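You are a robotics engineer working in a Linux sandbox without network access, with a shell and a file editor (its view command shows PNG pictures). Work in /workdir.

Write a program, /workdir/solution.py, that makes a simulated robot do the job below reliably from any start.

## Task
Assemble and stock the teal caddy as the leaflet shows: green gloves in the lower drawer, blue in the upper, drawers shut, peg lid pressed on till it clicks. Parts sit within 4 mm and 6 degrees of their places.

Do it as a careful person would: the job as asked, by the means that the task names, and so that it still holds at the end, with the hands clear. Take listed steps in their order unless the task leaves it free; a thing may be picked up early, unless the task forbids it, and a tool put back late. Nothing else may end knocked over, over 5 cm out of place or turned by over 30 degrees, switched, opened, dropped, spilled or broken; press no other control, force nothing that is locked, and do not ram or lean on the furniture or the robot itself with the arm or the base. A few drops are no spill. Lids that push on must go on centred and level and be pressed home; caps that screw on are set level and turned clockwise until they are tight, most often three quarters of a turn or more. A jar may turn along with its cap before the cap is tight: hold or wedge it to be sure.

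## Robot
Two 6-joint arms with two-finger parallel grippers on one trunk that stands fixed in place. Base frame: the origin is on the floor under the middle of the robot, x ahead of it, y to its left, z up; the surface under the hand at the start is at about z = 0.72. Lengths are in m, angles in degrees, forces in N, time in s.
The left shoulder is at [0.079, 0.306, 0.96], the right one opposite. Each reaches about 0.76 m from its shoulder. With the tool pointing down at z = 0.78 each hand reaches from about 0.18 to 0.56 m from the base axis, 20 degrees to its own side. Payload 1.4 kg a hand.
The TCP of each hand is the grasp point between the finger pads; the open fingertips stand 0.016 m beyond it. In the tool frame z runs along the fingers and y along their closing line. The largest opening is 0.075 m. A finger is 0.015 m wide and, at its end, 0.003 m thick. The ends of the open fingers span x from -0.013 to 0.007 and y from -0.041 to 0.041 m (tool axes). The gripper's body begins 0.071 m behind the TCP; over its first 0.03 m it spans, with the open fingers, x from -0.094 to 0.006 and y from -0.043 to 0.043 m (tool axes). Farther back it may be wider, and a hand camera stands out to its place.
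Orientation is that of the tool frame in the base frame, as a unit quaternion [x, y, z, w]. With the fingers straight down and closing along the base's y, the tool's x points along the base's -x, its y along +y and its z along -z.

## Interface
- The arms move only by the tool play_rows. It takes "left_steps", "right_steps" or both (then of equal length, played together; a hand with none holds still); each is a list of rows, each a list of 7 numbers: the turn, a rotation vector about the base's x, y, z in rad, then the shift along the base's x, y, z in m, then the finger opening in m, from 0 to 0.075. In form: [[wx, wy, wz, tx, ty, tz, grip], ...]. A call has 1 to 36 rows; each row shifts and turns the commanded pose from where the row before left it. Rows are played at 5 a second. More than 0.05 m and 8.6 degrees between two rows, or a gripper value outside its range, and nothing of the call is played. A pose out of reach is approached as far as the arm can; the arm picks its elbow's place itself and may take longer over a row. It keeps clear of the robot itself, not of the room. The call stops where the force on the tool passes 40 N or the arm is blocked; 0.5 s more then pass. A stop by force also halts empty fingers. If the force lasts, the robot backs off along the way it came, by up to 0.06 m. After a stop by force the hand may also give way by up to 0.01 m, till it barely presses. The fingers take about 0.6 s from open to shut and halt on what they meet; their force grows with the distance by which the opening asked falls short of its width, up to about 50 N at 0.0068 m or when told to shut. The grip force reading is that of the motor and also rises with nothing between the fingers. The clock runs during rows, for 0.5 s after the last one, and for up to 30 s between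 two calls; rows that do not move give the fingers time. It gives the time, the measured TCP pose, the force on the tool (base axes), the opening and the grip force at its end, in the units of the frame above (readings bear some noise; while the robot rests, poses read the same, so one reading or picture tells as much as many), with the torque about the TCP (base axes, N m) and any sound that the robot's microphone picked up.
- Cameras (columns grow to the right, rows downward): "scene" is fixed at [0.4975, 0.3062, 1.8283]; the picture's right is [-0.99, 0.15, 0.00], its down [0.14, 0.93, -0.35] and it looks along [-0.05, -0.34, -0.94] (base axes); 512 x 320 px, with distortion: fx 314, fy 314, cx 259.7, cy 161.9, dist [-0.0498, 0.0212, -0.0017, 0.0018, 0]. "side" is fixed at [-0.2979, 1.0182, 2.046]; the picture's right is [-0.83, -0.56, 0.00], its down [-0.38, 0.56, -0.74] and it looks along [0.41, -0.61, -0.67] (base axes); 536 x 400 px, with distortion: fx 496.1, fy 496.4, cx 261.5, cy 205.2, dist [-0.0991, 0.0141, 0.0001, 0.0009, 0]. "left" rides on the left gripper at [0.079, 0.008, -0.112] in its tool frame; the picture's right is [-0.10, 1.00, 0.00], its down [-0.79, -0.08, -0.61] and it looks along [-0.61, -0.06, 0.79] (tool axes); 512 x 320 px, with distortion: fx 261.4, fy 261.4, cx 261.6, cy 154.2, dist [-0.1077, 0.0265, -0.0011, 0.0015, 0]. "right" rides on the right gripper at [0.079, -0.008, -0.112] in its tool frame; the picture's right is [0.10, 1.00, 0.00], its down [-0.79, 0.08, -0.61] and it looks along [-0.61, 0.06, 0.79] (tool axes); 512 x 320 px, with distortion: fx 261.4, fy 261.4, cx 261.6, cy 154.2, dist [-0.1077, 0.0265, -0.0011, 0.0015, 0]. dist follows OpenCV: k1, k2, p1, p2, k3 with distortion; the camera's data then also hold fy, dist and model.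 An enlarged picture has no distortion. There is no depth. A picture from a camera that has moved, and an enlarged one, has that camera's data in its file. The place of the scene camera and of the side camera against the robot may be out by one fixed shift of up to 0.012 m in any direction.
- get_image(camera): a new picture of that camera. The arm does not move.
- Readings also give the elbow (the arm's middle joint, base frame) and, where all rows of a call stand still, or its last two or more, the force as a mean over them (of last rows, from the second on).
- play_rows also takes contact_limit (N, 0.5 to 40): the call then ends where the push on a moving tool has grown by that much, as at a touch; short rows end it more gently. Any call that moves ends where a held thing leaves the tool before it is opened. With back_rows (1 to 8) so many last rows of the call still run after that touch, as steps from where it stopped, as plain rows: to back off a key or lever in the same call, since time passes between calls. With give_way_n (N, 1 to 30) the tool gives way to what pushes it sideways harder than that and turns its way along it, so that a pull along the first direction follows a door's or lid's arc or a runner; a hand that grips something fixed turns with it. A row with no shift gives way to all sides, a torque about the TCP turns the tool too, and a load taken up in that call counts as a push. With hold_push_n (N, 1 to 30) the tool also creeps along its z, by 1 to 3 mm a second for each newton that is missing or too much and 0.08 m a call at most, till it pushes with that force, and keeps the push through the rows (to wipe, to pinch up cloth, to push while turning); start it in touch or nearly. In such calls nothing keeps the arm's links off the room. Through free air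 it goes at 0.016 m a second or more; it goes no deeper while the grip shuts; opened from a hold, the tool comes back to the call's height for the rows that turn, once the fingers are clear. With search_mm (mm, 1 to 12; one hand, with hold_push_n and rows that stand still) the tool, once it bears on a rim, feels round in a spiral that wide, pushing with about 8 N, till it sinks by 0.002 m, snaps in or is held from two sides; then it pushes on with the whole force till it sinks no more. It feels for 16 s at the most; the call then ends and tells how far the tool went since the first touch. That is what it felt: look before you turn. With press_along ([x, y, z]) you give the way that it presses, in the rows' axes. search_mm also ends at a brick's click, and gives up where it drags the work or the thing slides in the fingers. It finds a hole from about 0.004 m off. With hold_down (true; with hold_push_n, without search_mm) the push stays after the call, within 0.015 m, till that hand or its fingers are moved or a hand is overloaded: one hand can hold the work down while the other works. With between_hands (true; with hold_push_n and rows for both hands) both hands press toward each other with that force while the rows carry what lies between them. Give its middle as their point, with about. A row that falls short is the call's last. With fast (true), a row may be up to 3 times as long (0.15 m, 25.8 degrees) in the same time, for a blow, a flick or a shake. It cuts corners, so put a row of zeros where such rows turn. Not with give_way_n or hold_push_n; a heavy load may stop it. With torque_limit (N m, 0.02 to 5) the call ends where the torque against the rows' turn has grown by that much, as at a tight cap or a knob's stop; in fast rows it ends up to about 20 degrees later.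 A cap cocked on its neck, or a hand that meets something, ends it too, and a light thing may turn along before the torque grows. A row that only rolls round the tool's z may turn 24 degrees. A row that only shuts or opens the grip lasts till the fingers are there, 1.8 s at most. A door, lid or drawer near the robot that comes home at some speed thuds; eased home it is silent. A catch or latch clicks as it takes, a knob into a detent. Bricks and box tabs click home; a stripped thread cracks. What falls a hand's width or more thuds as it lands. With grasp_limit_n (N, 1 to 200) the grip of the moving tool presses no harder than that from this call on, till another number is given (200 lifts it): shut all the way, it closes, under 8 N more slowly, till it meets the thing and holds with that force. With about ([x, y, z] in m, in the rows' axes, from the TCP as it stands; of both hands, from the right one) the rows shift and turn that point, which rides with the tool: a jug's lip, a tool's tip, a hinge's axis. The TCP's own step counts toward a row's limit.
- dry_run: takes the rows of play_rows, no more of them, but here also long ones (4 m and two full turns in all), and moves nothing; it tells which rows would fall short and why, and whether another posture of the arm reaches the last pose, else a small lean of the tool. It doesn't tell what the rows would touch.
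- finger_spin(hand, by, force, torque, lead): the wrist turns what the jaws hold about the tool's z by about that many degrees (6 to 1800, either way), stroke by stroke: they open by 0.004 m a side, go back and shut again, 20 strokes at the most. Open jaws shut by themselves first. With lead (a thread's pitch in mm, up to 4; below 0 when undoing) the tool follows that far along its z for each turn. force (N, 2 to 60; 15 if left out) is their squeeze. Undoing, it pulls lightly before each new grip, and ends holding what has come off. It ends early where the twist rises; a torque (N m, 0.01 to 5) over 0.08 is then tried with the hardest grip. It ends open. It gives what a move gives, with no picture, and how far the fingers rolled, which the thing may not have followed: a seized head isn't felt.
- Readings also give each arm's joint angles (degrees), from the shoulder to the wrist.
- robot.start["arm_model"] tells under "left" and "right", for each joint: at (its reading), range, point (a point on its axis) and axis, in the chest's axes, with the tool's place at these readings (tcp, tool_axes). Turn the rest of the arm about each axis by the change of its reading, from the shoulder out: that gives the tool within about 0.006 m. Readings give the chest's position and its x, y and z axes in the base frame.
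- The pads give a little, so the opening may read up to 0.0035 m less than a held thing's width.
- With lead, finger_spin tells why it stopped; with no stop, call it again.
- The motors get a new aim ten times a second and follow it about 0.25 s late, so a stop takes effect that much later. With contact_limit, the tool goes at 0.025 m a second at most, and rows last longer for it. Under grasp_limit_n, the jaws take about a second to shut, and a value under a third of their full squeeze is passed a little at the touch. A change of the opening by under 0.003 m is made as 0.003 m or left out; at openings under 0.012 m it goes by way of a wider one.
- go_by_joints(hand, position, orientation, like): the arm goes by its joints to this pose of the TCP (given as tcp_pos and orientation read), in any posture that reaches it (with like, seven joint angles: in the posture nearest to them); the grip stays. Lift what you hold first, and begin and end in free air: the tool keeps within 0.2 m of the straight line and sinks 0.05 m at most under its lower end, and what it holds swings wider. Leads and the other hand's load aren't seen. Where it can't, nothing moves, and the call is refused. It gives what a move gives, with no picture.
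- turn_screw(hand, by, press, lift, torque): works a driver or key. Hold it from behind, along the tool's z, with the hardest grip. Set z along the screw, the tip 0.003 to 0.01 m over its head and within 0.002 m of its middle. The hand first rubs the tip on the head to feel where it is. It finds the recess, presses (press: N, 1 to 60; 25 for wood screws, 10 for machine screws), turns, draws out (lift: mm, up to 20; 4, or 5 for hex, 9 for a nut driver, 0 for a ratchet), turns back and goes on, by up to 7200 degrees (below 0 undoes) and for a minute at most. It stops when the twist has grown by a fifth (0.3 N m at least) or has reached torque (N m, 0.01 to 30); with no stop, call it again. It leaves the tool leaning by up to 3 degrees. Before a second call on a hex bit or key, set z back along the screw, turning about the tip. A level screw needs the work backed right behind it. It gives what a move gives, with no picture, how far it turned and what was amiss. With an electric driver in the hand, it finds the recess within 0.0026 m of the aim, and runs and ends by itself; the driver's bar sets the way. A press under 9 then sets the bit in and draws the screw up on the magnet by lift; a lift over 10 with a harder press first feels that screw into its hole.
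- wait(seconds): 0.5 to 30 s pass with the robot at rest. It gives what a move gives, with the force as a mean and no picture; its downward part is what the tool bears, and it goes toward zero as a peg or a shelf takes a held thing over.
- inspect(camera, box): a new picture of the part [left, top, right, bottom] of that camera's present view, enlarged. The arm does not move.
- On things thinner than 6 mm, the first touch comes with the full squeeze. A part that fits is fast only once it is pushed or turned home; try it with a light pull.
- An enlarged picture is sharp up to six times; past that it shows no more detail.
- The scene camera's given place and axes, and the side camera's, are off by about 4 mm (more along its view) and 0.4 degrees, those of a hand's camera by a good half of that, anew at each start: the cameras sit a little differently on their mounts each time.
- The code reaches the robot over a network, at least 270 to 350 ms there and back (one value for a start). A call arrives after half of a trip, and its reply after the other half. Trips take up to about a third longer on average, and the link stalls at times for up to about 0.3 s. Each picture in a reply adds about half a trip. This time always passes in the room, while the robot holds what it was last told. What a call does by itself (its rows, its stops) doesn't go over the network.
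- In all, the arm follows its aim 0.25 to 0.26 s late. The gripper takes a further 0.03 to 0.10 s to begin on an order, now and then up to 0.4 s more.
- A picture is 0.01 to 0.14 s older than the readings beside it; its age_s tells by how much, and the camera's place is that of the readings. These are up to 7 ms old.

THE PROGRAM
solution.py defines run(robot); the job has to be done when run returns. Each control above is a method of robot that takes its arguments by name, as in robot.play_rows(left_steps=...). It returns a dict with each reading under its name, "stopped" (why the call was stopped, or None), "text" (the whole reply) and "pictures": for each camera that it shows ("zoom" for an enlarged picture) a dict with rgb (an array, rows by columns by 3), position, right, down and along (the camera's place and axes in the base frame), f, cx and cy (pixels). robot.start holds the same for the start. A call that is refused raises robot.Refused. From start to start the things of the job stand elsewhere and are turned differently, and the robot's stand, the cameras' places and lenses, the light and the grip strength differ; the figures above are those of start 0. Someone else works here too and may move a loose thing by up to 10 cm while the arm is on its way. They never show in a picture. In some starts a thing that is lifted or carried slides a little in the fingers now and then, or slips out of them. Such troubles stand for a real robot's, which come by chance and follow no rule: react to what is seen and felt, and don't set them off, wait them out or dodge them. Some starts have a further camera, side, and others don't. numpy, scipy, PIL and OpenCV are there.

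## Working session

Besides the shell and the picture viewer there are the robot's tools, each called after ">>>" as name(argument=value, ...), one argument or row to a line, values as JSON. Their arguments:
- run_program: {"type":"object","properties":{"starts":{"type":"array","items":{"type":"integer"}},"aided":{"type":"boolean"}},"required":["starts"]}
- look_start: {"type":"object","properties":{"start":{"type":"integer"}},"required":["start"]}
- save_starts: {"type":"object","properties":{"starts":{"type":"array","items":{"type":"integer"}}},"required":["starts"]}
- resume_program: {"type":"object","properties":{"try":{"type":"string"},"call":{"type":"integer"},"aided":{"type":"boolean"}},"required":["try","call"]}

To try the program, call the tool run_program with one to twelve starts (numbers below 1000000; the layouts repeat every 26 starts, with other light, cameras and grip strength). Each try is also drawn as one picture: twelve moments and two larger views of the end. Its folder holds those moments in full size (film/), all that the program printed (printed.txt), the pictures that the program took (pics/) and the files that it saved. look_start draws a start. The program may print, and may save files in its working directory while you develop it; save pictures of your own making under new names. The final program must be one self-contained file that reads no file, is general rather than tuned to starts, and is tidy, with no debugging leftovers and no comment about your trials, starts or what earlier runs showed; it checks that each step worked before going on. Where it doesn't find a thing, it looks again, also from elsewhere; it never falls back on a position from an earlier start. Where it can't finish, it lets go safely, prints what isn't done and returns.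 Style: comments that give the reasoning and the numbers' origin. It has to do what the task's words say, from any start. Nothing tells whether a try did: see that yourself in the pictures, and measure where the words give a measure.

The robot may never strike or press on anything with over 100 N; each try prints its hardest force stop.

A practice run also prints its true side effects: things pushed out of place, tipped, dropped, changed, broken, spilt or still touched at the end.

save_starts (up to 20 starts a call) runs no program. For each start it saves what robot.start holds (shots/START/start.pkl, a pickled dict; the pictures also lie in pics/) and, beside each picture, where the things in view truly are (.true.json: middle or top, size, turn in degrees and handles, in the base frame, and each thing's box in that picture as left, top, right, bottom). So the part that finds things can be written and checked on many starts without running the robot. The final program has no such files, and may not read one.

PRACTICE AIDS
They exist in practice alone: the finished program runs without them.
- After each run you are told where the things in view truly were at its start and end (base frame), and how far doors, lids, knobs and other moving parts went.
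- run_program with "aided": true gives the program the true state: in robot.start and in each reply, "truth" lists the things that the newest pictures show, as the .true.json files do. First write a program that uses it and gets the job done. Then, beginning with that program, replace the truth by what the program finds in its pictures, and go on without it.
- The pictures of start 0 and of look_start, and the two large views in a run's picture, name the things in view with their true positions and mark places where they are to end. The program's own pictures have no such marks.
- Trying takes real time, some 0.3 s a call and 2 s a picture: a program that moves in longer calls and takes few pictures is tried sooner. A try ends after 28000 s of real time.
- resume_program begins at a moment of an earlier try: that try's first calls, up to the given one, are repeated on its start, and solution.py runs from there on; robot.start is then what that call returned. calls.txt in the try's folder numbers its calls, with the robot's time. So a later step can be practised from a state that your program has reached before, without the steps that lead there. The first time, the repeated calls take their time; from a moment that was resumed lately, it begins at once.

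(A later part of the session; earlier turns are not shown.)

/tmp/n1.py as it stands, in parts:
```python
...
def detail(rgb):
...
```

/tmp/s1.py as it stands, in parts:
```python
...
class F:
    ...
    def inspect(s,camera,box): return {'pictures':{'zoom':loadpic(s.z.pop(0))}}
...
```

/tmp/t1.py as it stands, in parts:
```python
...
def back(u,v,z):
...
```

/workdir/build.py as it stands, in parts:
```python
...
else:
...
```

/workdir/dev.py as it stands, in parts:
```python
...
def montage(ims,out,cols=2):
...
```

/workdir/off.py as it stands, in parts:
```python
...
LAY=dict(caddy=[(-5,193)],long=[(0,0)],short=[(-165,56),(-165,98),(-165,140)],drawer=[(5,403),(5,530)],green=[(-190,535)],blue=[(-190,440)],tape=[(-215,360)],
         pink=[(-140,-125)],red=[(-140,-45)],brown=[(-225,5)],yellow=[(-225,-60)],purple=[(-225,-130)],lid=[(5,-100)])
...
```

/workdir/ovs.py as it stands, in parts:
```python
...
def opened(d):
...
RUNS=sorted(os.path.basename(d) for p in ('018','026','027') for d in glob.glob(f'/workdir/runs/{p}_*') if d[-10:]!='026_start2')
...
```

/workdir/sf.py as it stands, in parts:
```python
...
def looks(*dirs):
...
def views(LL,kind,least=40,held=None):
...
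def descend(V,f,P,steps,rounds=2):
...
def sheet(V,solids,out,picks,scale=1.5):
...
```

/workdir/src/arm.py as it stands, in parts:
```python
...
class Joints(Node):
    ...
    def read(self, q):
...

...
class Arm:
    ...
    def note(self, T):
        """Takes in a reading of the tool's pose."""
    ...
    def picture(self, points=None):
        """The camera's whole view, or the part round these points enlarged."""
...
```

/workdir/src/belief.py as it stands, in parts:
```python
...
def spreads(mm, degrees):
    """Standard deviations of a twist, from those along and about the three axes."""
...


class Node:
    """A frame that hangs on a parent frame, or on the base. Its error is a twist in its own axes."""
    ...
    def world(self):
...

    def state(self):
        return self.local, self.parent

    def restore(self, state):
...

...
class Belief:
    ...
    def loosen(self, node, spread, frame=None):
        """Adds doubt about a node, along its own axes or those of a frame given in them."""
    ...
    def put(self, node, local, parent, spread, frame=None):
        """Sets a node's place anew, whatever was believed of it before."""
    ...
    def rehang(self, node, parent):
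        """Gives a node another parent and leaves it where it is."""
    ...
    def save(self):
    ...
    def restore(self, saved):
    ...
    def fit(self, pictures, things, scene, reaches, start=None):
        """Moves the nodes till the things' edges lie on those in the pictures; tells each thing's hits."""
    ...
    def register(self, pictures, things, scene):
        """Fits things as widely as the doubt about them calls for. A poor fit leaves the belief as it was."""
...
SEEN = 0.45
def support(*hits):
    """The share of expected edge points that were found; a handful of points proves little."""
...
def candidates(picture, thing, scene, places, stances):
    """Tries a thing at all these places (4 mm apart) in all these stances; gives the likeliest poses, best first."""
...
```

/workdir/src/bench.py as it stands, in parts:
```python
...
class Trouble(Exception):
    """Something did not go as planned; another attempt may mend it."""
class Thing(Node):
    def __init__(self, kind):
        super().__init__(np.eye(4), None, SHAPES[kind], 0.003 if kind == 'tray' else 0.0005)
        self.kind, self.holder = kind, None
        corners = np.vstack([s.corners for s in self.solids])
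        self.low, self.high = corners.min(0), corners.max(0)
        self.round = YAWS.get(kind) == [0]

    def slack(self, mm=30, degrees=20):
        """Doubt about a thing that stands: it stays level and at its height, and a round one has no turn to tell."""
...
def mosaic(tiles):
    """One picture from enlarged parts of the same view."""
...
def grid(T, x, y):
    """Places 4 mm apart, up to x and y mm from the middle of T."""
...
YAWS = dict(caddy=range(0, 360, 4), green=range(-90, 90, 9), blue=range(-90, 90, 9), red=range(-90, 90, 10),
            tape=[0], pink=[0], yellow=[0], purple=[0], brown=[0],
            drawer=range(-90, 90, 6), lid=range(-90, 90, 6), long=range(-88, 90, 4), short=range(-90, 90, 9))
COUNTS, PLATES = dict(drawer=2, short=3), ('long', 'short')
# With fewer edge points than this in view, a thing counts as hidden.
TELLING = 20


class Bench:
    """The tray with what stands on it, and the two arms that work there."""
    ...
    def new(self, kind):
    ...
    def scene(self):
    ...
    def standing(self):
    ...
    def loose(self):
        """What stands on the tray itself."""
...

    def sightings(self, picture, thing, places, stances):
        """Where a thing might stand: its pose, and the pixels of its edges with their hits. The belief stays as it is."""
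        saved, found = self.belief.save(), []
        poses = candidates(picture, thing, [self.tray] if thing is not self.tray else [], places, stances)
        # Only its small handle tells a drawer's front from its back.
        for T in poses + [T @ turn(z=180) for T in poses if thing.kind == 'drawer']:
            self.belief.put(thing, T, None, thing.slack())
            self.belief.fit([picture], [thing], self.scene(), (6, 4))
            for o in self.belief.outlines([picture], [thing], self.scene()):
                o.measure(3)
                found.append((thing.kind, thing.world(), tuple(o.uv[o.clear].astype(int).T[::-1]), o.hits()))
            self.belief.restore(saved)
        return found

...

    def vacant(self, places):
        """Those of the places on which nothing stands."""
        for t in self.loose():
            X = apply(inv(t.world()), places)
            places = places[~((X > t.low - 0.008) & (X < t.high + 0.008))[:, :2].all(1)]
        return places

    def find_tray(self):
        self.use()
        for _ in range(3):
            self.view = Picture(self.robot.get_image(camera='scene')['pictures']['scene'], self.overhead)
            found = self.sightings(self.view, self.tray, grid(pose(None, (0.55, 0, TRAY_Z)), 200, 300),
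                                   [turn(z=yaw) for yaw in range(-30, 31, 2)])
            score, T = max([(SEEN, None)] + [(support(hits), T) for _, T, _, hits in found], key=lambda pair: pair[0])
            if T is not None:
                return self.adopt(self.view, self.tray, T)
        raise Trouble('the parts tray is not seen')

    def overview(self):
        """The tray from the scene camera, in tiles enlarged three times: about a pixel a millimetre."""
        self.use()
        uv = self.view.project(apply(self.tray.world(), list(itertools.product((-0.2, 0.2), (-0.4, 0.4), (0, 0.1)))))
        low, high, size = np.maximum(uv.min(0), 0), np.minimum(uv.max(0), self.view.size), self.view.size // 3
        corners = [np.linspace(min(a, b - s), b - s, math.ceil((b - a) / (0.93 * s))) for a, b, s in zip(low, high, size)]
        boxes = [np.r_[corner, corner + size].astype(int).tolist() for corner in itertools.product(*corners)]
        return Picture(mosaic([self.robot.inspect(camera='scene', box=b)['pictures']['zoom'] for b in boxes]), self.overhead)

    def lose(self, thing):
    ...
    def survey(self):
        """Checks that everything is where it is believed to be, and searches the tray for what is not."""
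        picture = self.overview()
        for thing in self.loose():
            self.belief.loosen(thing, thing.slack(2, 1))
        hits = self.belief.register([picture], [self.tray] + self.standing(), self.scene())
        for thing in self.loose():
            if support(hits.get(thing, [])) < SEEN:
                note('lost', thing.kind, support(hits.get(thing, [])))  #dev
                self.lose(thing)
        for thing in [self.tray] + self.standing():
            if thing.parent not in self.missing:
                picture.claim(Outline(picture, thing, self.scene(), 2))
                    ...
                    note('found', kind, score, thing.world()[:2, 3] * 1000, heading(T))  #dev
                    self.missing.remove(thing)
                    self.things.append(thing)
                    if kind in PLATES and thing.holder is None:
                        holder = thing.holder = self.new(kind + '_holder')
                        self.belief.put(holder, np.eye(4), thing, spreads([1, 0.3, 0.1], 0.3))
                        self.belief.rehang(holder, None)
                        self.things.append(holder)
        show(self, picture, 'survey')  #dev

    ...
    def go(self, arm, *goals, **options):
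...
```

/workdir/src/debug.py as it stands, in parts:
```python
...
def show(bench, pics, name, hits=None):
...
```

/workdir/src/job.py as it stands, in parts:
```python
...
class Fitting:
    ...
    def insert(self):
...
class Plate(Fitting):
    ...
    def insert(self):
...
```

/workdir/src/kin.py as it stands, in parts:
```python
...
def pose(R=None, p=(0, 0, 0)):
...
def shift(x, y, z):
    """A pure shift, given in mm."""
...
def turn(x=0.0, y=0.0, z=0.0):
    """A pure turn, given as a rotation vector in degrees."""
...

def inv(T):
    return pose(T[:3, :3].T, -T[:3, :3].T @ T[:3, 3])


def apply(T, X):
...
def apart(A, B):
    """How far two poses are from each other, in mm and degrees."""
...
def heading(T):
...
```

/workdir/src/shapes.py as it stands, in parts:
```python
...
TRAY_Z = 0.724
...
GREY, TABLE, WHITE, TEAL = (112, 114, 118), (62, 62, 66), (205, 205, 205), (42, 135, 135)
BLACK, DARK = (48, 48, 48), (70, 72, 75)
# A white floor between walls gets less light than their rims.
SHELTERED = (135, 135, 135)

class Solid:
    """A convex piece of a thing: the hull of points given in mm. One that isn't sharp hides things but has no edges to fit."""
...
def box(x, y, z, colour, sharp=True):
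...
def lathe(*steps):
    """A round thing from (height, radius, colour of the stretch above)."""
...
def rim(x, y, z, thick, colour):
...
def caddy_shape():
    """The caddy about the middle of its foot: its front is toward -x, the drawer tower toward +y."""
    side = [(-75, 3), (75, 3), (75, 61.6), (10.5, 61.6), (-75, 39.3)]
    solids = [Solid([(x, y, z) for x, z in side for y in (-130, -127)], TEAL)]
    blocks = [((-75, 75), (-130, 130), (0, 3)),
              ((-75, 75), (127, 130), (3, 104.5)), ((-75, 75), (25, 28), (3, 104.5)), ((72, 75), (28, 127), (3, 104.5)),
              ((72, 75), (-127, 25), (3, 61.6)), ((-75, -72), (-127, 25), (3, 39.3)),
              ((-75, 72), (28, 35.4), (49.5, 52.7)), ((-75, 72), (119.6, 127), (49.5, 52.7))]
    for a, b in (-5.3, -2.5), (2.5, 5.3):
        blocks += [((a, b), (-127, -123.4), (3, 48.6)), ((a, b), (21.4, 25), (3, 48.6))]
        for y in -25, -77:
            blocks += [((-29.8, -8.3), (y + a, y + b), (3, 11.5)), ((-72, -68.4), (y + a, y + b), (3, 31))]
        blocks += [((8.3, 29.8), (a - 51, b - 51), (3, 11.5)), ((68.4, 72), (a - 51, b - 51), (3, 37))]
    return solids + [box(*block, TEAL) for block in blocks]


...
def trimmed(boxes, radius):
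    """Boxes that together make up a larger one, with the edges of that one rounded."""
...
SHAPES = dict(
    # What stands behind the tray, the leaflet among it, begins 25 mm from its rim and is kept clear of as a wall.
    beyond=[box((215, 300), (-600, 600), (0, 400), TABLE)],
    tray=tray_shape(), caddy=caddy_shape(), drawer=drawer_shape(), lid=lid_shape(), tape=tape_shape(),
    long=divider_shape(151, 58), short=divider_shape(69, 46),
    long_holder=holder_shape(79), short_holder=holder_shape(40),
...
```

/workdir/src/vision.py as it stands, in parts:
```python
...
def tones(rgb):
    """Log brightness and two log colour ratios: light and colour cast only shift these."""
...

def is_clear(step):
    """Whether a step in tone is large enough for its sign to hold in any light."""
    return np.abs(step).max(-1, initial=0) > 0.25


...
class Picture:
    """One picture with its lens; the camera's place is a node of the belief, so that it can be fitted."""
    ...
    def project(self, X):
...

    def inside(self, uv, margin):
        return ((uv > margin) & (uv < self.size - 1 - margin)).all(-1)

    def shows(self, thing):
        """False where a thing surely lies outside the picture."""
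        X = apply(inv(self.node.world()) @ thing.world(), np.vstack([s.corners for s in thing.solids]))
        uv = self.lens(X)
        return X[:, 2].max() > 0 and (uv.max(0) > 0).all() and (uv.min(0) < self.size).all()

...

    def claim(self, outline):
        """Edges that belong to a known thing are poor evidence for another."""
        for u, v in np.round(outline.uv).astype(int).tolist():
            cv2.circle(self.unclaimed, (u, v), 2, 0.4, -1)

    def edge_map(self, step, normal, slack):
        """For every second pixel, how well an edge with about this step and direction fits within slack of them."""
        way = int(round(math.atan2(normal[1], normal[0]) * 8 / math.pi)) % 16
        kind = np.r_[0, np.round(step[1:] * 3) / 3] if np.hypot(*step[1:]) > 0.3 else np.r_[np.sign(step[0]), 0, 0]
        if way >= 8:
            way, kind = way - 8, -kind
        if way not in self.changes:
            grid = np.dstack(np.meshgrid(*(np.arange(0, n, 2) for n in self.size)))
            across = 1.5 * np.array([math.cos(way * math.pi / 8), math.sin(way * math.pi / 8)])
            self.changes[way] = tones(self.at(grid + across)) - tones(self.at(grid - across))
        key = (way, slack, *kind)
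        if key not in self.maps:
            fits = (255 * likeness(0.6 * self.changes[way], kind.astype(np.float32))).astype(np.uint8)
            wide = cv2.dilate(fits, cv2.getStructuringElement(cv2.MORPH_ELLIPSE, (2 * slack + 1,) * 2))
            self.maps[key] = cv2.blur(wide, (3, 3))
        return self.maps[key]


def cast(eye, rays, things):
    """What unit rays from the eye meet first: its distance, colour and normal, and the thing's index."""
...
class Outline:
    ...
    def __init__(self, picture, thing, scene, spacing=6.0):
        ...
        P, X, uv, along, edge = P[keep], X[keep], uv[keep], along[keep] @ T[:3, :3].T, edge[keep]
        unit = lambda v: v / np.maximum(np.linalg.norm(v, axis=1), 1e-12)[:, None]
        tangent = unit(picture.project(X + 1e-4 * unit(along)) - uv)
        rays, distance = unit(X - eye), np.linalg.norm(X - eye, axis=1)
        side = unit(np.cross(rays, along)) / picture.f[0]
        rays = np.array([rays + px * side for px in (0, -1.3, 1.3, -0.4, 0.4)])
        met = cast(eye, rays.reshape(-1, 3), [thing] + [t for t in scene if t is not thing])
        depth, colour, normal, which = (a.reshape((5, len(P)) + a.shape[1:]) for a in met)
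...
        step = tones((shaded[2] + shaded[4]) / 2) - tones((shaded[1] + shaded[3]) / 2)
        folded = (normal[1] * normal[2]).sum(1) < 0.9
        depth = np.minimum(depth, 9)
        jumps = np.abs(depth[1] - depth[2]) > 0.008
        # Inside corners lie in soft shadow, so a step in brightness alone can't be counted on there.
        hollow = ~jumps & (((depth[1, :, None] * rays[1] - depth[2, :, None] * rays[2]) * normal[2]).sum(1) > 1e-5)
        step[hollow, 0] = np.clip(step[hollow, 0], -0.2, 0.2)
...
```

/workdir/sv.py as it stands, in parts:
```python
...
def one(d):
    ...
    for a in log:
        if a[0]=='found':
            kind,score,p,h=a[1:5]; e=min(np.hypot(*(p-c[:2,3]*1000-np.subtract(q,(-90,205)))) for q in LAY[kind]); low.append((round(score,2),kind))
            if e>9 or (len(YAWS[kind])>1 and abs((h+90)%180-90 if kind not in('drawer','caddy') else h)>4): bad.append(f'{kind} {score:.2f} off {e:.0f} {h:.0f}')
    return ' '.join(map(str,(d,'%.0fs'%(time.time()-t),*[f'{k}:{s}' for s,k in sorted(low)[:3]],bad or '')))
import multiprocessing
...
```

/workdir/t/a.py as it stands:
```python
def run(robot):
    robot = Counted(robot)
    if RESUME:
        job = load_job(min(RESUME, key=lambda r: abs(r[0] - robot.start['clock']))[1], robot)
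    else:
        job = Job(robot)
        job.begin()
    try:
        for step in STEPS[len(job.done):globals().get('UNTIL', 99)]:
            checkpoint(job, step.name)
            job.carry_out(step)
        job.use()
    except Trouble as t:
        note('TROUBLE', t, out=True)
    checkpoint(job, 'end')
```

View /workdir/v/d1.png

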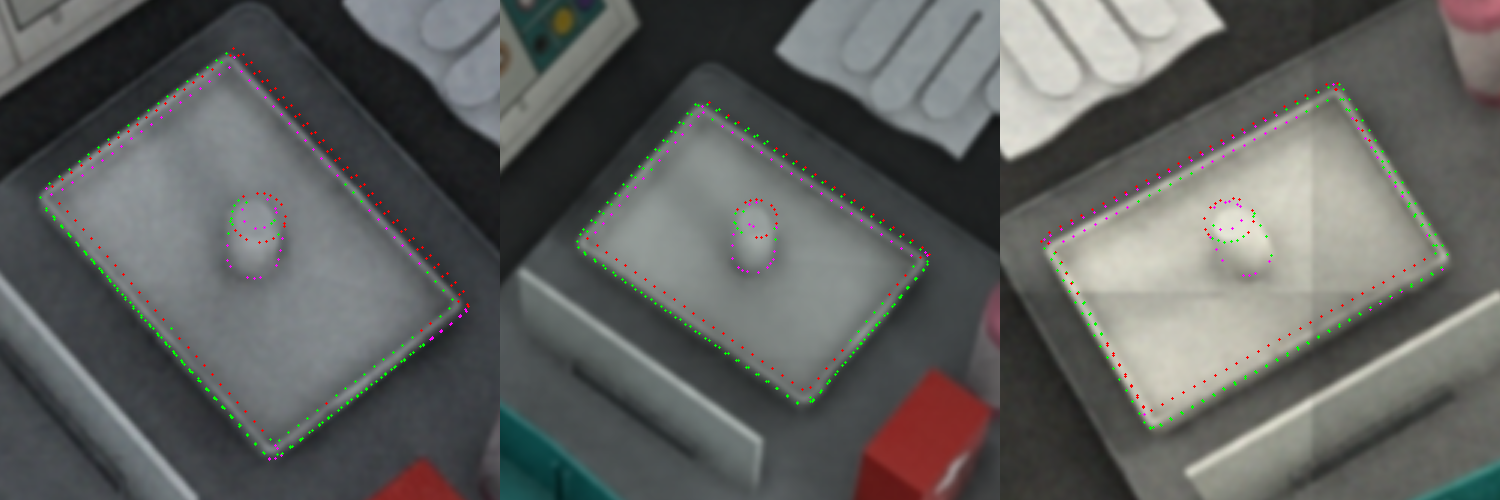

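```bash
cd /workdir && python3 - <<'E'
def sub(f,a,b,n=1):
    s=open(f).read(); assert a in s,(f,a); open(f,'w').write(s.replace(a,b,n))
def between(f,a,b,new):
    s=open(f).read(); i=s.index(a); j=s.index(b,i); open(f,'w').write(s[:i]+new+s[j:])
between('src/vision.py','    def claim(self, outline):','    def edge_map','')
sub('src/vision.py','''def is_clear(step):''','''def detail(rgb):
    """Tones less their mean over a few pixels: rims and edges stay, soft shadows go."""
    tone = tones(rgb).astype(np.float32)
    return tone - cv2.GaussianBlur(tone, (0, 0), 3)


def shade(colour, normal):
    """Light comes from above: an upright face shows about 0.6 as bright as a level one."""
    return colour * (0.6 + 0.4 * normal[..., 2:])


def is_clear(step):''')
sub('src/vision.py','''        # Light comes from above: an upright face shows about 0.6 as bright as a level one. Thin rims blend with their walls.
        shaded = colour * (0.6 + 0.4 * normal[:, :, 2:])
''','''        # Two rays to each side, since a thin rim blends with its wall.
        shaded = shade(colour, normal)
''')
sub('src/vision.py','''    def inside(self, uv, margin):''','''    def rays(self, uv):
        """Unit rays through pixels of a picture without distortion."""
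        rays = np.c_[(uv - self.centre) / self.f, np.ones(len(uv))] @ self.node.world()[:3, :3].T
        return rays / np.linalg.norm(rays, axis=1)[:, None]

    def inside(self, uv, margin):''')
open('src/belief.py','a').write('''

class Sighting:
    """A drawing of a thing near pose T, slid over an enlarged picture to where it fits best.

    From afar the white parts' edges run together; whole drawings still tell lid, drawer and divider apart.
    """

    def __init__(self, picture, thing, T, scene):
        self.picture, self.thing = picture, thing
        eye, corners = picture.node.world()[:3, 3], apply(T, thing.corners())
        uv = picture.project(corners)
        low, size = uv.min(0).astype(int) - 8, np.ptp(uv, axis=0).astype(int) + 16
        rays = picture.rays(low + np.dstack(np.meshgrid(*map(np.arange, size))).reshape(-1, 2))
        _, colour, normal, which = cast(eye, rays, [Node(T, None, thing.solids)] + [t for t in scene if t is not thing])
        self.mask = cv2.dilate((which == 0).astype(np.uint8).reshape(size[::-1]), np.ones((7, 7)))
        self.drawing = detail(cv2.GaussianBlur(shade(colour, normal).reshape(*size[::-1], 3), (0, 0), 1.1)) * self.mask[..., None]
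        middle = low + (size - 1) / 2
        fits = cv2.matchTemplate(self.window(middle, 12), self.drawing, cv2.TM_CCORR)
        self.middle = middle + cv2.minMaxLoc(fits)[3] - 12
        a, b = (ray * (corners[:, 2].max() - eye[2]) / ray[2] for ray in picture.rays(np.array([middle, self.middle])))
        self.pose = pose(None, b - a) @ T
        self.weigh()

    def window(self, middle, margin):
        size = tuple(n + 2 * margin for n in self.mask.shape[::-1])
        cut = lambda image: cv2.getRectSubPix(np.ascontiguousarray(image), size, tuple(middle))
        return np.dstack([cut(self.picture.detail[..., k]) for k in range(3)])

    def weigh(self):
        """How much of the picture's detail the drawing explains, and how alike the two are (1 at the most)."""
        a, b = self.drawing.ravel(), (self.window(self.middle, 0) * self.mask[..., None]).ravel()
        self.strength, self.likeness = a @ b / math.sqrt(a @ a + 1e-6), 2 * (a @ b) / (a @ a + b @ b + 1e-6)
        return self.strength

    def claim(self):
        """What belongs to a known thing is no evidence for another."""
        corner = self.middle - (np.array(self.mask.shape[::-1]) - 1) / 2
        free = 1 - cv2.warpAffine(self.mask, np.c_[np.eye(2), corner], tuple(self.picture.size.tolist()))
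        self.picture.detail *= free[..., None]
        self.picture.unclaimed *= free
''')
sub('src/belief.py','''    def state(self):
        return self.local, self.parent
''','''    def corners(self):
        return np.vstack([s.corners for s in self.solids])

    def state(self):
        return self.local, self.parent
''')
sub('src/vision.py','np.vstack([s.corners for s in thing.solids]))','thing.corners())')
sub('src/bench.py','''        corners = np.vstack([s.corners for s in self.solids])
        self.low, self.high = corners.min(0), corners.max(0)''','''        self.low, self.high = self.corners().min(0), self.corners().max(0)''')
between('src/bench.py','    def sightings(','    def vacant','''    def sightings(self, picture, thing):
        """Where on the free part of the tray a thing might stand, each turned to fit best."""
        poses = candidates(picture, thing, [self.tray], self.vacant(grid(self.tray.world(), 185, 385)), [turn(z=yaw) for yaw in YAWS[thing.kind]])
        found = []
        # Only its small handle tells a drawer's front from its back.
        for T in poses + [T @ turn(z=180) for T in poses if thing.kind == 'drawer']:
            best = Sighting(picture, thing, T, self.scene())
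            for degrees in (3, -3, 1.2, -1.2) * (not thing.round):
                while best.likeness > ALIKE / 2:
                    other = Sighting(picture, thing, turned(best.pose, degrees), self.scene())
                    if other.strength <= best.strength:
                        break
                    best = other
            found.append(best)
        return found

    def adopt(self, thing, T):
        """The camera's error is nearly the same for a thing and for the tray under it."""
        self.belief.put(thing, inv(self.tray.world()) @ T, self.tray, thing.slack(3, 1.5))
        self.belief.rehang(thing, None)
        self.missing.remove(thing)
        self.things.append(thing)
        if thing.kind in PLATES and thing.holder is None:
            holder = thing.holder = self.new(thing.kind + '_holder')
            self.belief.put(holder, np.eye(4), thing, spreads([1, 0.3, 0.1], 0.3))
            self.belief.rehang(holder, None)
            self.things.append(holder)

''')
between('src/bench.py','            found = self.sightings(self.view','        raise Trouble(\'the parts tray','''            saved, fits = self.belief.save(), []
            for T in candidates(self.view, self.tray, [], grid(pose(None, (0.55, 0, TRAY_Z)), 200, 300), [turn(z=yaw) for yaw in range(-30, 31, 2)]):
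                self.belief.put(self.tray, T, None, self.tray.slack())
                fits.append((support(self.belief.fit([self.view], [self.tray], self.scene(), (6, 4, 3))[self.tray]), self.belief.save()))
                self.belief.restore(saved)
            score, state = max(fits, key=lambda fit: fit[0], default=(0, None))
            if score > SEEN:
                return self.belief.restore(state)
''')
sub('src/bench.py','''        return Picture(mosaic([self.robot.inspect(camera='scene', box=b)['pictures']['zoom'] for b in boxes]), self.overhead)
''','''        picture = Picture(mosaic([self.robot.inspect(camera='scene', box=b)['pictures']['zoom'] for b in boxes]), self.overhead)
        picture.detail = detail(picture.rgb)
        return picture
''')
between('src/bench.py',"        for thing in self.loose():\n            self.belief.loosen(thing, thing.slack(2, 1))","        show(self, picture, 'survey')",'''        self.belief.register([picture], [self.tray], self.scene())
        sightings = {thing: Sighting(picture, thing, thing.world(), self.scene()) for thing in self.standing() if thing.kind in YAWS}
        for thing in self.loose():
            if sightings[thing].likeness < ALIKE or apart(sightings[thing].pose, thing.world())[0] > 7:
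                note('lost', thing.kind, sightings[thing].likeness, apart(sightings[thing].pose, thing.world())[0])  #dev
                self.lose(thing)
        for thing, sighting in sightings.items():
            if thing not in self.missing and thing.parent not in self.missing:
                sighting.claim()
        # A drawer's wall looks like a divider, so large things come first, and the sighting that explains the most.
        for kinds in set(YAWS) - set(PLATES), YAWS:
            found = [s for thing in {t.kind: t for t in self.missing if t.kind in kinds}.values() for s in self.sightings(picture, thing)]
            while found:
                best = max(found, key=Sighting.weigh)
                found.remove(best)
                thing = next((t for t in self.missing if t.kind == best.thing.kind), None)
                if thing and best.likeness > ALIKE and len(self.vacant(best.pose[None, :3, 3])):
                    self.adopt(thing, best.pose)
                    best.claim()
                    note('found', thing.kind, best.likeness, thing.world()[:2, 3] * 1000, heading(best.pose))  #dev
                elif best.likeness > 0.25:  #dev
                    note('left', best.thing.kind, best.likeness, best.strength)  #dev
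''')
sub('src/bench.py',"TELLING = 20\n","TELLING = 20\n# Right sightings are 0.5 to 0.9 alike.\nALIKE = 0.4\n")
sub('src/kin.py','''def inv(T):''','''def turned(T, degrees):
    """T turned about the vertical through its own origin."""
    return pose(turn(z=degrees)[:3, :3] @ T[:3, :3], T[:3, 3])


def inv(T):''')
sub('sv.py',"bad or '')","bad or '',[(k,round(l,2),round(s,1)) for l,k,s in sorted([(float(a[2]),a[1],float(a[3])) for a in log if a[0]=='left'])[::-1][:2]],'err %.1f'%np.max(es))")
sub('sv.py',"low.append((round(score,2),kind))","low.append((round(float(score),2),kind)); es.append(e)")
sub('sv.py',"low=[]","low=[]; es=[0]")
E
python3 build.py t/a.py; python3 sv.py
```

```text
018_start10 26s caddy:0.42 lid:0.48 yellow:0.49  [('long', 0.65, 4.3), ('long', 0.65, 4.3)] err 6.2
018_start12 26s caddy:0.46 lid:0.55 red:0.55  [('short', 0.6, 2.6), ('short', 0.59, 2.6)] err 4.0
018_start14 15s lid:0.44 yellow:0.49 caddy:0.51 ['short missing', 'short missing'] [('lid', 0.54, 2.9), ('drawer', 0.32, 2.5)] err 6.9
018_start21 20s caddy:0.45 lid:0.47 red:0.51  [('lid', 0.6, 4.2), ('long', 0.52, 3.1)] err 5.4
026_start0 17s yellow:0.45 lid:0.51 caddy:0.54  [] err 4.3
026_start6 16s lid:0.44 caddy:0.46 yellow:0.52  [('drawer', 0.33, 2.4), ('drawer', 0.29, 2.1)] err 6.3
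026_start7 18s caddy:0.48 pink:0.53 red:0.53 ['lid missing'] [('long', 0.58, 2.6), ('drawer', 0.32, 3.7)] err 3.7
027_start100 18s caddy:0.46 red:0.52 lid:0.53  [] err 4.5
027_start101 20s lid:0.45 caddy:0.51 pink:0.55 ['short missing'] [('lid', 0.49, 2.5), ('drawer', 0.28, 1.6)] err 5.5
027_start102 18s caddy:0.48 drawer:0.51 yellow:0.55 ['short missing'] [('lid', 0.45, 2.1), ('drawer', 0.28, 2.2)] err 3.9
027_start103 34s lid:0.41 drawer:0.5 short:0.55 ['caddy missing', 'short 0.55 off 234 -2'] [('long', 0.5, 3.6), ('drawer', 0.5, 5.2)] err 233.6
027_start104 24s caddy:0.41 yellow:0.54 pink:0.57 ['lid missing', 'short missing'] [('long', 0.58, 3.0), ('lid', 0.49, 3.1)] err 5.1
027_start105 16s caddy:0.49 lid:0.51 red:0.51 ['short missing'] [('lid', 0.43, 2.6), ('lid', 0.39, 2.3)] err 5.3
027_start106 26s lid:0.45 red:0.53 pink:0.54 ['caddy missing', 'short 0.57 off 233 -1'] [('long', 0.53, 3.4), ('drawer', 0.5, 4.5)] err 233.2
027_start109 15s yellow:0.46 lid:0.53 caddy:0.54  [('drawer', 0.36, 2.1)] err 5.3
027_start110 14s caddy:0.41 drawer:0.45 drawer:0.49  [('lid', 0.42, 4.1), ('long', 0.36, 2.8)] err 6.3
027_start114 19s caddy:0.42 yellow:0.49 lid:0.52 ['short missing', 'short missing'] [('lid', 0.62, 4.3), ('long', 0.4, 1.9)] err 3.4
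027_start117 17s yellow:0.43 caddy:0.45 red:0.53 ['short missing'] [('lid', 0.49, 3.0)] err 4.7
027_start122 27s lid:0.42 red:0.54 pink:0.56 ['caddy missing', 'short missing', 'lid 0.42 off 246 -90'] [('long', 0.64, 4.7), ('lid', 0.48, 6.6)] err 245.7
```

```bash
cd /workdir && cat > /tmp/n2.py <<'E'
import sys; sys.path.insert(0,'/workdir')
import os; os.environ['OMP_NUM_THREADS']=os.environ['OPENBLAS_NUM_THREADS']='1'
from ovs import *
cv2.setNumThreads(0)
KINDS=sys.argv[1].split(',')
def one(d):
    job,pic=opened(d); job.belief.register([pic],[job.tray],job.scene()); out=[]; ims=[]
    for kind in KINDS:
        th=[t for t in job.missing if t.kind==kind][0]; q=LAY[kind][0]
        s=Sighting(pic,th,job.tray.world()@shift(q[0]+90,q[1]-205,0),job.scene()); s=Sighting(pic,th,s.pose,job.scene())
        a=s.drawing; b=s.window(s.middle,0)*s.mask[...,None]; n=lambda x: np.sqrt((x*x).sum())
        out.append([s.likeness,(a*b).sum()/n(a)/n(b),n(b)/n(a),(a[...,0]*b[...,0]).sum()/n(a[...,0])/n(b[...,0]),n(b[...,0])/n(a[...,0]),n(b[...,1:])/n(a[...,1:])])
        im=np.vstack([np.hstack([np.clip(128+400*x[...,k],0,255).astype(np.uint8) for x in (a,b)]) for k in (0,1)])
        ims.append(cv2.cvtColor(cv2.resize(im,(380,380)),cv2.COLOR_GRAY2BGR))
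    return out,ims
import multiprocessing
with multiprocessing.Pool(2) as p: R=p.map(one,RUNS)
A=np.array([r[0] for r in R])
for k,kind in enumerate(KINDS): print(kind,'min',A[:,k,:2].min(0),'mean like,ncc,amp,nccL,ampL,ampC',A[:,k].mean(0))
montage([im for i in (10,18) for im in R[i][1][:4]],'/workdir/v/n1.png',4)
E
python3 /tmp/n2.py caddy,lid,yellow,red,pink,purple,brown,tape,green,blue,drawer,long,short
```

```text
caddy min [0.32 0.32] mean like,ncc,amp,nccL,ampL,ampC [0.45 0.45 0.98 0.37 1.25 0.77]
lid min [0.4  0.47] mean like,ncc,amp,nccL,ampL,ampC [0.5  0.59 1.77 0.59 1.76 2.76]
yellow min [0.51 0.54] mean like,ncc,amp,nccL,ampL,ampC [ 0.59  0.63  0.7  -0.11  1.43  0.61]
red min [0.51 0.57] mean like,ncc,amp,nccL,ampL,ampC [0.55 0.62 0.62 0.17 0.69 0.59]
pink min [0.52 0.53] mean like,ncc,amp,nccL,ampL,ampC [0.57 0.58 1.19 0.54 1.64 0.8 ]
purple min [0.6  0.61] mean like,ncc,amp,nccL,ampL,ampC [0.72 0.75 0.77 0.64 0.97 0.66]
brown min [0.62 0.63] mean like,ncc,amp,nccL,ampL,ampC [0.72 0.73 0.84 0.69 1.03 0.62]
tape min [0.64 0.7 ] mean like,ncc,amp,nccL,ampL,ampC [0.69 0.77 1.65 0.88 2.48 0.77]
green min [0.57 0.57] mean like,ncc,amp,nccL,ampL,ampC [0.66 0.66 1.08 0.64 1.38 0.86]
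blue min [0.53 0.54] mean like,ncc,amp,nccL,ampL,ampC [0.62 0.62 1.07 0.59 1.37 0.78]
drawer min [0.48 0.6 ] mean like,ncc,amp,nccL,ampL,ampC [0.57 0.76 2.26 0.77 2.26 2.33]
long min [0.64 0.73] mean like,ncc,amp,nccL,ampL,ampC [0.72 0.8  1.63 0.81 1.63 1.85]
short min [0.65 0.77] mean like,ncc,amp,nccL,ampL,ampC [0.73 0.85 1.77 0.85 1.77 1.74]
```

View /workdir/v/n1.png

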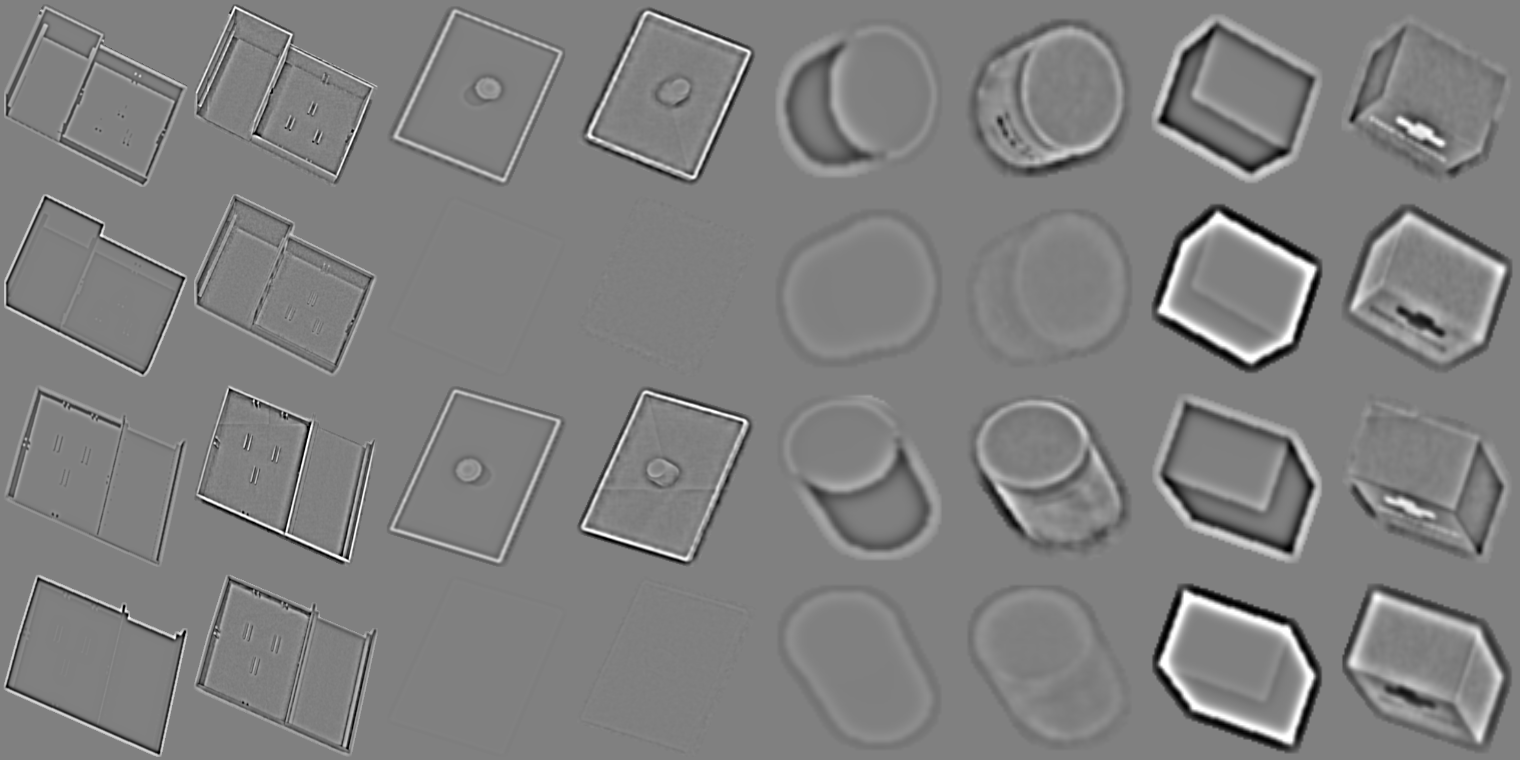

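```bash
cd /workdir && python3 - <<'E'
def sub(f,a,b,n=1):
    s=open(f).read(); assert a in s,(f,a); open(f,'w').write(s.replace(a,b,n))
sub('src/shapes.py',"""    solids = [Solid([(x, y, z) for x, z in side for y in (-130, -127)], TEAL)]
    blocks = [((-75, 75), (-130, 130), (0, 3)),
              ((-75, 75), (127""","""    solids = [Solid([(x, y, z) for x, z in side for y in (-130, -127)], TEAL), box((-75, 75), (-130, 130), (0, 3), sheltered(TEAL))]
    blocks = [((-75, 75), (127""")
sub('src/shapes.py',"# A white floor between walls gets less light than their rims.\nSHELTERED = (135, 135, 135)","""

def sheltered(colour):
    \"\"\"A floor between walls gets less light than their rims.\"\"\"
    return 0.66 * np.array(colour)""")
sub('src/shapes.py',"SHELTERED","sheltered(WHITE)",2)
sub('src/belief.py',"        self.mask = cv2","        colour[which != 0] *= TF\n        self.mask = cv2")
sub('src/vision.py',"    return tone - cv2.GaussianBlur(tone, (0, 0), 3)","    return np.dstack([tone[..., 0] - cv2.GaussianBlur(tone[..., 0], (0, 0), 3), CW * (tone[..., 1:] - cv2.GaussianBlur(tone[..., 1:], (0, 0), CS))])")
E
for o in "TF=0.7 CS=3 CW=1" "TF=0.55 CS=3 CW=1" "TF=0.7 CS=8 CW=1" "TF=0.7 CS=8 CW=0.6"; do echo $o; python3 build.py t/a.py $o; python3 /tmp/n2.py caddy,lid,yellow,red,pink,tape,green,drawer,short | cut -c1-32,68-; done
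```

```text
TF=0.7 CS=3 CW=1
caddy min [0.47 0.47] mean like,.02 0.54 1.37 0.78]
lid min [0.48 0.49] mean like,nc3 0.64 1.22 2.87]
yellow min [0.58 0.6 ] mean like0.71 0.37 1.66 0.61]
red min [0.54 0.6 ] mean like,nc7 0.16 1.02 0.59]
pink min [0.66 0.67] mean like,n04 0.71 1.23 0.79]
tape min [0.72 0.77] mean like,n32 0.86 1.57 0.78]
green min [0.61 0.62] mean like,.06 0.66 1.3  0.86]
drawer min [0.62 0.67] mean like1.58 0.82 1.57 2.44]
short min [0.78 0.78] mean like,.18 0.87 1.18 1.81]
TF=0.55 CS=3 CW=1
caddy min [0.49 0.49] mean like,.01 0.58 1.32 0.78]
lid min [0.47 0.47] mean like,nc9 0.63 0.98 2.97]
yellow min [0.6  0.62] mean like0.69 0.53 1.27 0.61]
red min [0.56 0.59] mean like,nc9 0.14 1.39 0.59]
pink min [0.67 0.68] mean like,n91 0.73 0.99 0.78]
tape min [0.7  0.72] mean like,n12 0.82 1.22 0.79]
green min [0.62 0.63] mean like,.01 0.63 1.16 0.87]
drawer min [0.67 0.69] mean like1.27 0.82 1.26 2.52]
short min [0.73 0.74] mean like,.94 0.85 0.94 1.87]
TF=0.7 CS=8 CW=1
caddy min [0.62 0.62] mean like,.93 0.54 1.37 0.86]
lid min [0.48 0.49] mean like,nc4 0.64 1.22 2.16]
yellow min [0.76 0.8 ] mean like0.74 0.37 1.66 0.73]
red min [0.69 0.76] mean like,nc4 0.17 1.02 0.62]
pink min [0.68 0.69] mean like,n97 0.71 1.23 0.88]
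tape min [0.84 0.84] mean like,n06 0.86 1.57 0.82]
green min [0.67 0.67] mean like,.87 0.66 1.3  0.78]
drawer min [0.61 0.67] mean like1.58 0.82 1.57 1.87]
short min [0.78 0.78] mean like,.18 0.87 1.18 1.18]
TF=0.7 CS=8 CW=0.6
caddy min [0.58 0.59] mean like,.02 0.55 1.37 0.86]
lid min [0.48 0.49] mean like,nc3 0.64 1.22 2.16]
yellow min [0.72 0.74] mean like0.78 0.37 1.66 0.73]
red min [0.65 0.69] mean like,nc7 0.17 1.02 0.62]
pink min [0.7 0.7] mean like,ncc 0.71 1.23 0.88]
tape min [0.77 0.8 ] mean like,n23 0.86 1.57 0.82]
green min [0.65 0.65] mean like,.96 0.67 1.3  0.78]
drawer min [0.62 0.68] mean like1.58 0.82 1.57 1.87]
short min [0.78 0.78] mean like,.18 0.87 1.18 1.18]
```

```bash
cd /workdir && python3 - <<'E'
def sub(f,a,b,n=1):
    s=open(f).read(); assert a in s,(f,a); open(f,'w').write(s.replace(a,b,n))
sub('src/belief.py',"        colour[which != 0] *= TF\n","        colour[which != 0] = sheltered(colour[which != 0])\n")
sub('src/shapes.py','"""A floor between walls gets less light than their rims."""','"""A floor between walls, or next to one, gets less light than their rims."""')
sub('src/vision.py',"    return np.dstack([tone[..., 0] - cv2.GaussianBlur(tone[..., 0], (0, 0), 3), CW * (tone[..., 1:] - cv2.GaussianBlur(tone[..., 1:], (0, 0), CS))])",
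"    return tone - np.dstack([cv2.GaussianBlur(tone[..., k], (0, 0), px) for k, px in enumerate((3, 8, 8))])")
sub('src/vision.py','rims and edges stay, soft shadows go.','rims, edges and patches of colour stay, soft shadows go.')
E
python3 build.py t/a.py; cat > /tmp/n3.py <<'E'
import sys; sys.path.insert(0,'/workdir')
import os; os.environ['OMP_NUM_THREADS']=os.environ['OPENBLAS_NUM_THREADS']='1'
from ovs import *
cv2.setNumThreads(0)
def lid(a,b,h=17.2,r=2.5,t=2.8):
    x, y = (-a, a), (-b, b)
    return (trimmed([box(x, y, (4.3, 7.6), sheltered(WHITE))] + rim(x, y, (7.6, h), t, WHITE), r)
            + [box((-71.5, 71.5), (-49, 49), (0, 4.3), WHITE)] + lathe((7.6, 11, WHITE), (41.3, 11, WHITE), (45.3, 7, WHITE)))
P=[(76,54),(75,54),(74,54),(75,53),(75,52.5),(75,52),(75,51),(74,52),(75,52.5,17.2,1.2),(75,52.5,14,1.2),(75,52.5,20,1.2)]
def one(d):
    job,pic=opened(d); job.belief.register([pic],[job.tray],job.scene()); out=[]
    th=[t for t in job.missing if t.kind=='lid'][0]; q=LAY['lid'][0]
    for p in P:
        th.solids=lid(*p)
        s=Sighting(pic,th,job.tray.world()@shift(q[0]+90,q[1]-205,0),job.scene()); s=Sighting(pic,th,s.pose,job.scene()); out.append(s.likeness)
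    return out
import multiprocessing
with multiprocessing.Pool(2) as p: A=np.array(p.map(one,RUNS))
for p,a in zip(P,A.T): print(p,a.min().round(2),a.mean().round(3))
E
python3 /tmp/n3.py
```

```text
(76, 54) 0.48 0.614
(75, 54) 0.49 0.674
(74, 54) 0.49 0.63
(75, 53) 0.51 0.805
(75, 52.5) 0.5 0.831
(75, 52) 0.47 0.824
(75, 51) 0.44 0.74
(74, 52) 0.49 0.775
(75, 52.5, 17.2, 1.2) 0.55 0.831
(75, 52.5, 14, 1.2) 0.54 0.844
(75, 52.5, 20, 1.2) 0.5 0.777
```

```bash
cd /workdir && cat sf.py; cat /tmp/f4.py; grep -l "plan the peg lid" runs/*/log.txt; for r in $(grep -l "plan the peg lid" runs/*/log.txt); do grep -E "plan the (peg lid|tape)" $r | cut -c1-60; done
```

```text
"""Shape fitting on recorded looks."""
from off import *
def looks(*dirs):
    out=[]
    for d in dirs:
        with open(f'/workdir/runs/{d}/looks.pkl','rb') as f:
            while True:
                try: L=pickle.load(f)
                except EOFError: break
                L['run']=d; out.append(L)
    return out
def views(LL,kind,least=40,held=None):
    V=[]
    for L in LL:
        if L['name']=='survey': continue
        scene=[Node(T,None,SHAPES[k]) for k,T,h in L['things']]+[Node(T,None,hand_shape(o)) for T,o in L['hands']]
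        pics=[Picture(dict(p,rgb=cv2.imdecode(p['rgb'],1)),Node(p['pose'])) for p in L['pics']]
        for n,(k,T,h) in zip(scene,L['things']):
            if k==kind and held in (None,h):
                pp=[p for p in pics if p.shows(n) and Outline(p,n,scene).clear.sum()>=least]
                if pp: V.append((L,pp,scene,n,T,h))
    return V
def score(V,solids,kind=None):
    tot=cnt=0; moves=[]
    for L,pp,scene,n,T,h in V:
        b=Belief(); n.local=T; n.solids=solids
        b.add(n,spreads(2,1) if h else spreads([1.5,1.5,0.5],[0.3,0.3,1]))
        for p in pp: b.add(p.node,spreads(1e-4,1e-5))
        b.fit(pp,[n],scene,(5,3))
        for o in b.outlines(pp,[n],scene):
            o.measure(3); g,w=o.match(1.2); tot+=np.minimum(w[o.clear]/0.5,1).sum(); cnt+=o.clear.sum()
        moves.append(tw(T,n.local))
    return tot/cnt,cnt,np.array(moves)
def descend(V,f,P,steps,rounds=2):
    best=score(V,f(**P))[0]; print(P,round(best,3))
    for r in range(rounds):
        for k,d in steps.items():
            for sgn in 1,-1:
                moved=False
                while True:
                    Q=dict(P); Q[k]=round(P[k]+sgn*d/(1+r),2); s=score(V,f(**Q))[0]
                    if s<=best+0.001: break
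                    P,best,moved=Q,s,True
                if moved: break
        print(P,round(best,3),flush=True)
    return P
def sheet(V,solids,out,picks,scale=1.5):
    ims=[]
    for i in picks:
        L,pp,scene,n,T,h=V[i]; score([V[i]],solids); im=draw(ns,pp[-1],[n],scene,scale); cv2.putText(im,str(L['call']),(3,14),0,.5,(0,255,255)); ims.append(im)
    montage(ims,'/workdir/v/'+out)
import sys; sys.path.insert(0,'/workdir')
from sf import *
LL=looks('025_start21')
L2=looks('023_start21')
def purple(a=12,b=62,r=17.5,H=75,t=16): return lathe((0,r,WHITE),(a,r,PURPLE),(b,r,WHITE),(H-.1,r,PURPLE))+lathe((H-.1,t,PURPLE),(H,t,PURPLE))
V=[v for v in views(LL,'purple',40) if v[0]['call']<291]; V+=views(L2,'purple',40)[:4]; print([v[0]['call'] for v in V],score(V,SHAPES['purple'])[:2])
P=descend(V,purple,dict(a=12,b=62,r=17.5,H=75,t=16),dict(a=2,b=2,r=.5,H=1,t=.8)); print(score(V,purple(**P))[2])
sheet(V,purple(**P),'s1.png',range(min(4,len(V))))
PALE=(200,185,195)
def pink(a=12,b=66,r=19,s=80,n=92,c=11,H=112): return lathe((0,r,PINK),(a,r,PALE),(b,r,PINK),(s,r,PINK),(n,c,WHITE),(H,c,WHITE))
V=(views(LL,'pink',30)+views(L2,'pink',35))[:10]; print([v[0]['call'] for v in V],score(V,SHAPES['pink'])[:2])
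P=descend(V,pink,dict(a=12,b=66,r=19,s=80,n=92,c=11,H=112),dict(a=2,b=2,r=.5,s=2,n=2,c=.6,H=1))
sheet(V,pink(**P),'s2.png',range(min(4,len(V))))
def brown(a=8,b=45,r=14.5,s=54,n=63,c=9,H=78): return lathe((0,r,BROWN),(a,r,CREAM),(b,r,BROWN),(s,r,BROWN),(n,c,BLACK),(H,c,BLACK))
V=(views(LL,'brown',30)+views(L2,'brown',30))[:12]; print([v[0]['call'] for v in V],score(V,SHAPES['brown'])[:2])
P=descend(V,brown,dict(a=8,b=45,r=14.5,s=54,n=63,c=9,H=78),dict(a=2,b=2,r=.5,s=2,n=2,c=.6,H=1))
sheet(V,brown(**P),'s3.png',range(min(4,len(V))))
def yellow(r=18.7,s=66,c=19.5,H=80): return lathe((0,r,YELLOW),(s,r,YELLOW),(s,c,YELLOW),(H,c,YELLOW))
V=(views(LL,'yellow',40))[:12]; print([v[0]['call'] for v in V],score(V,SHAPES['yellow'])[:2])
P=descend(V,yellow,dict(r=18.7,s=66,c=19.5,H=80),dict(r=.5,s=2,c=.5,H=1))
sheet(V,yellow(**P),'s4.png',range(min(4,len(V))))
runs/020_start21/log.txt
runs/022_start21/log.txt
runs/023_start21/log.txt
runs/025_start21/log.txt
[233] plan the peg lid right 1.30 turn 0.00 last [0. 0. 0.] 
[233] plan the peg lid right 1.31 turn 0.00 last [0. 0. 0.] 
[233] plan the peg lid right 1.31 turn 0.00 last [0. 0. 0.] 
[233] plan the peg lid right 1.31 turn 0.00 last [0. 0. 0.] 
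[260] plan the tape roll left 1.22 turn 0.00 last [0. 0. 0.]
```

```bash
cd /workdir && cat > /tmp/f5.py <<'E'
import sys; sys.path.insert(0,'/workdir')
from sf import *
LL=looks('025_start21')
def lid(a=75,b=52.5,h=16,r=1.5,t=2.8,u=4.3,f=7.6,pr=11,ph=45.3,c=4):
    x, y = (-a, a), (-b, b)
    return (trimmed([box(x, y, (u, f), sheltered(WHITE))] + rim(x, y, (f, h), t, WHITE), r)
            + [box((-71.5, 71.5), (-49, 49), (0, u), WHITE)] + lathe((f, pr, WHITE), (ph-c, pr, WHITE), (ph, pr-c, WHITE)))
V=views(LL,'lid',50)+views(looks('018_start12'),'lid',90)[:4]; print([(v[0]['call'],v[5],len(v[1])) for v in V],score(V,SHAPES['lid'])[:2])
V=V[:9]+V[-4:]
P=descend(V,lid,dict(a=75,b=52.5,h=16,r=1.5,t=2.8,u=4.3,f=7.6,pr=11,ph=45.3,c=4),dict(h=1,r=.6,t=.5,u=1,f=1,pr=.5,ph=1,c=1,a=.5,b=.5)); print(score(V,lid(**P))[2])
sheet(V,lid(**P),'s1.png',[1,3,5,len(V)-1],1.4)
E
time python3 /tmp/f5.py
```

```text
Traceback (most recent call last):
  File "/tmp/f5.py", line 8, in <module>
    V=views(LL,'lid',50)+views(looks('018_start12'),'lid',90)[:4]; print([(v[0]['call'],v[5],len(v[1])) for v in V],score(V,SHAPES['lid'])[:2])
                               ~~~~~^^^^^^^^^^^^^^^
  File "/workdir/sf.py", line 6, in looks
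    with open(f'/workdir/runs/{d}/looks.pkl','rb') as f:
         ~~~~^^^^^^^^^^^^^^^^^^^^^^^^^^^^^^^^^^^^^
FileNotFoundError: [Errno 2] No such file or directory: '/workdir/runs/018_start12/looks.pkl'

real	0m1.843s
user	0m2.428s
sys	0m0.136s
```

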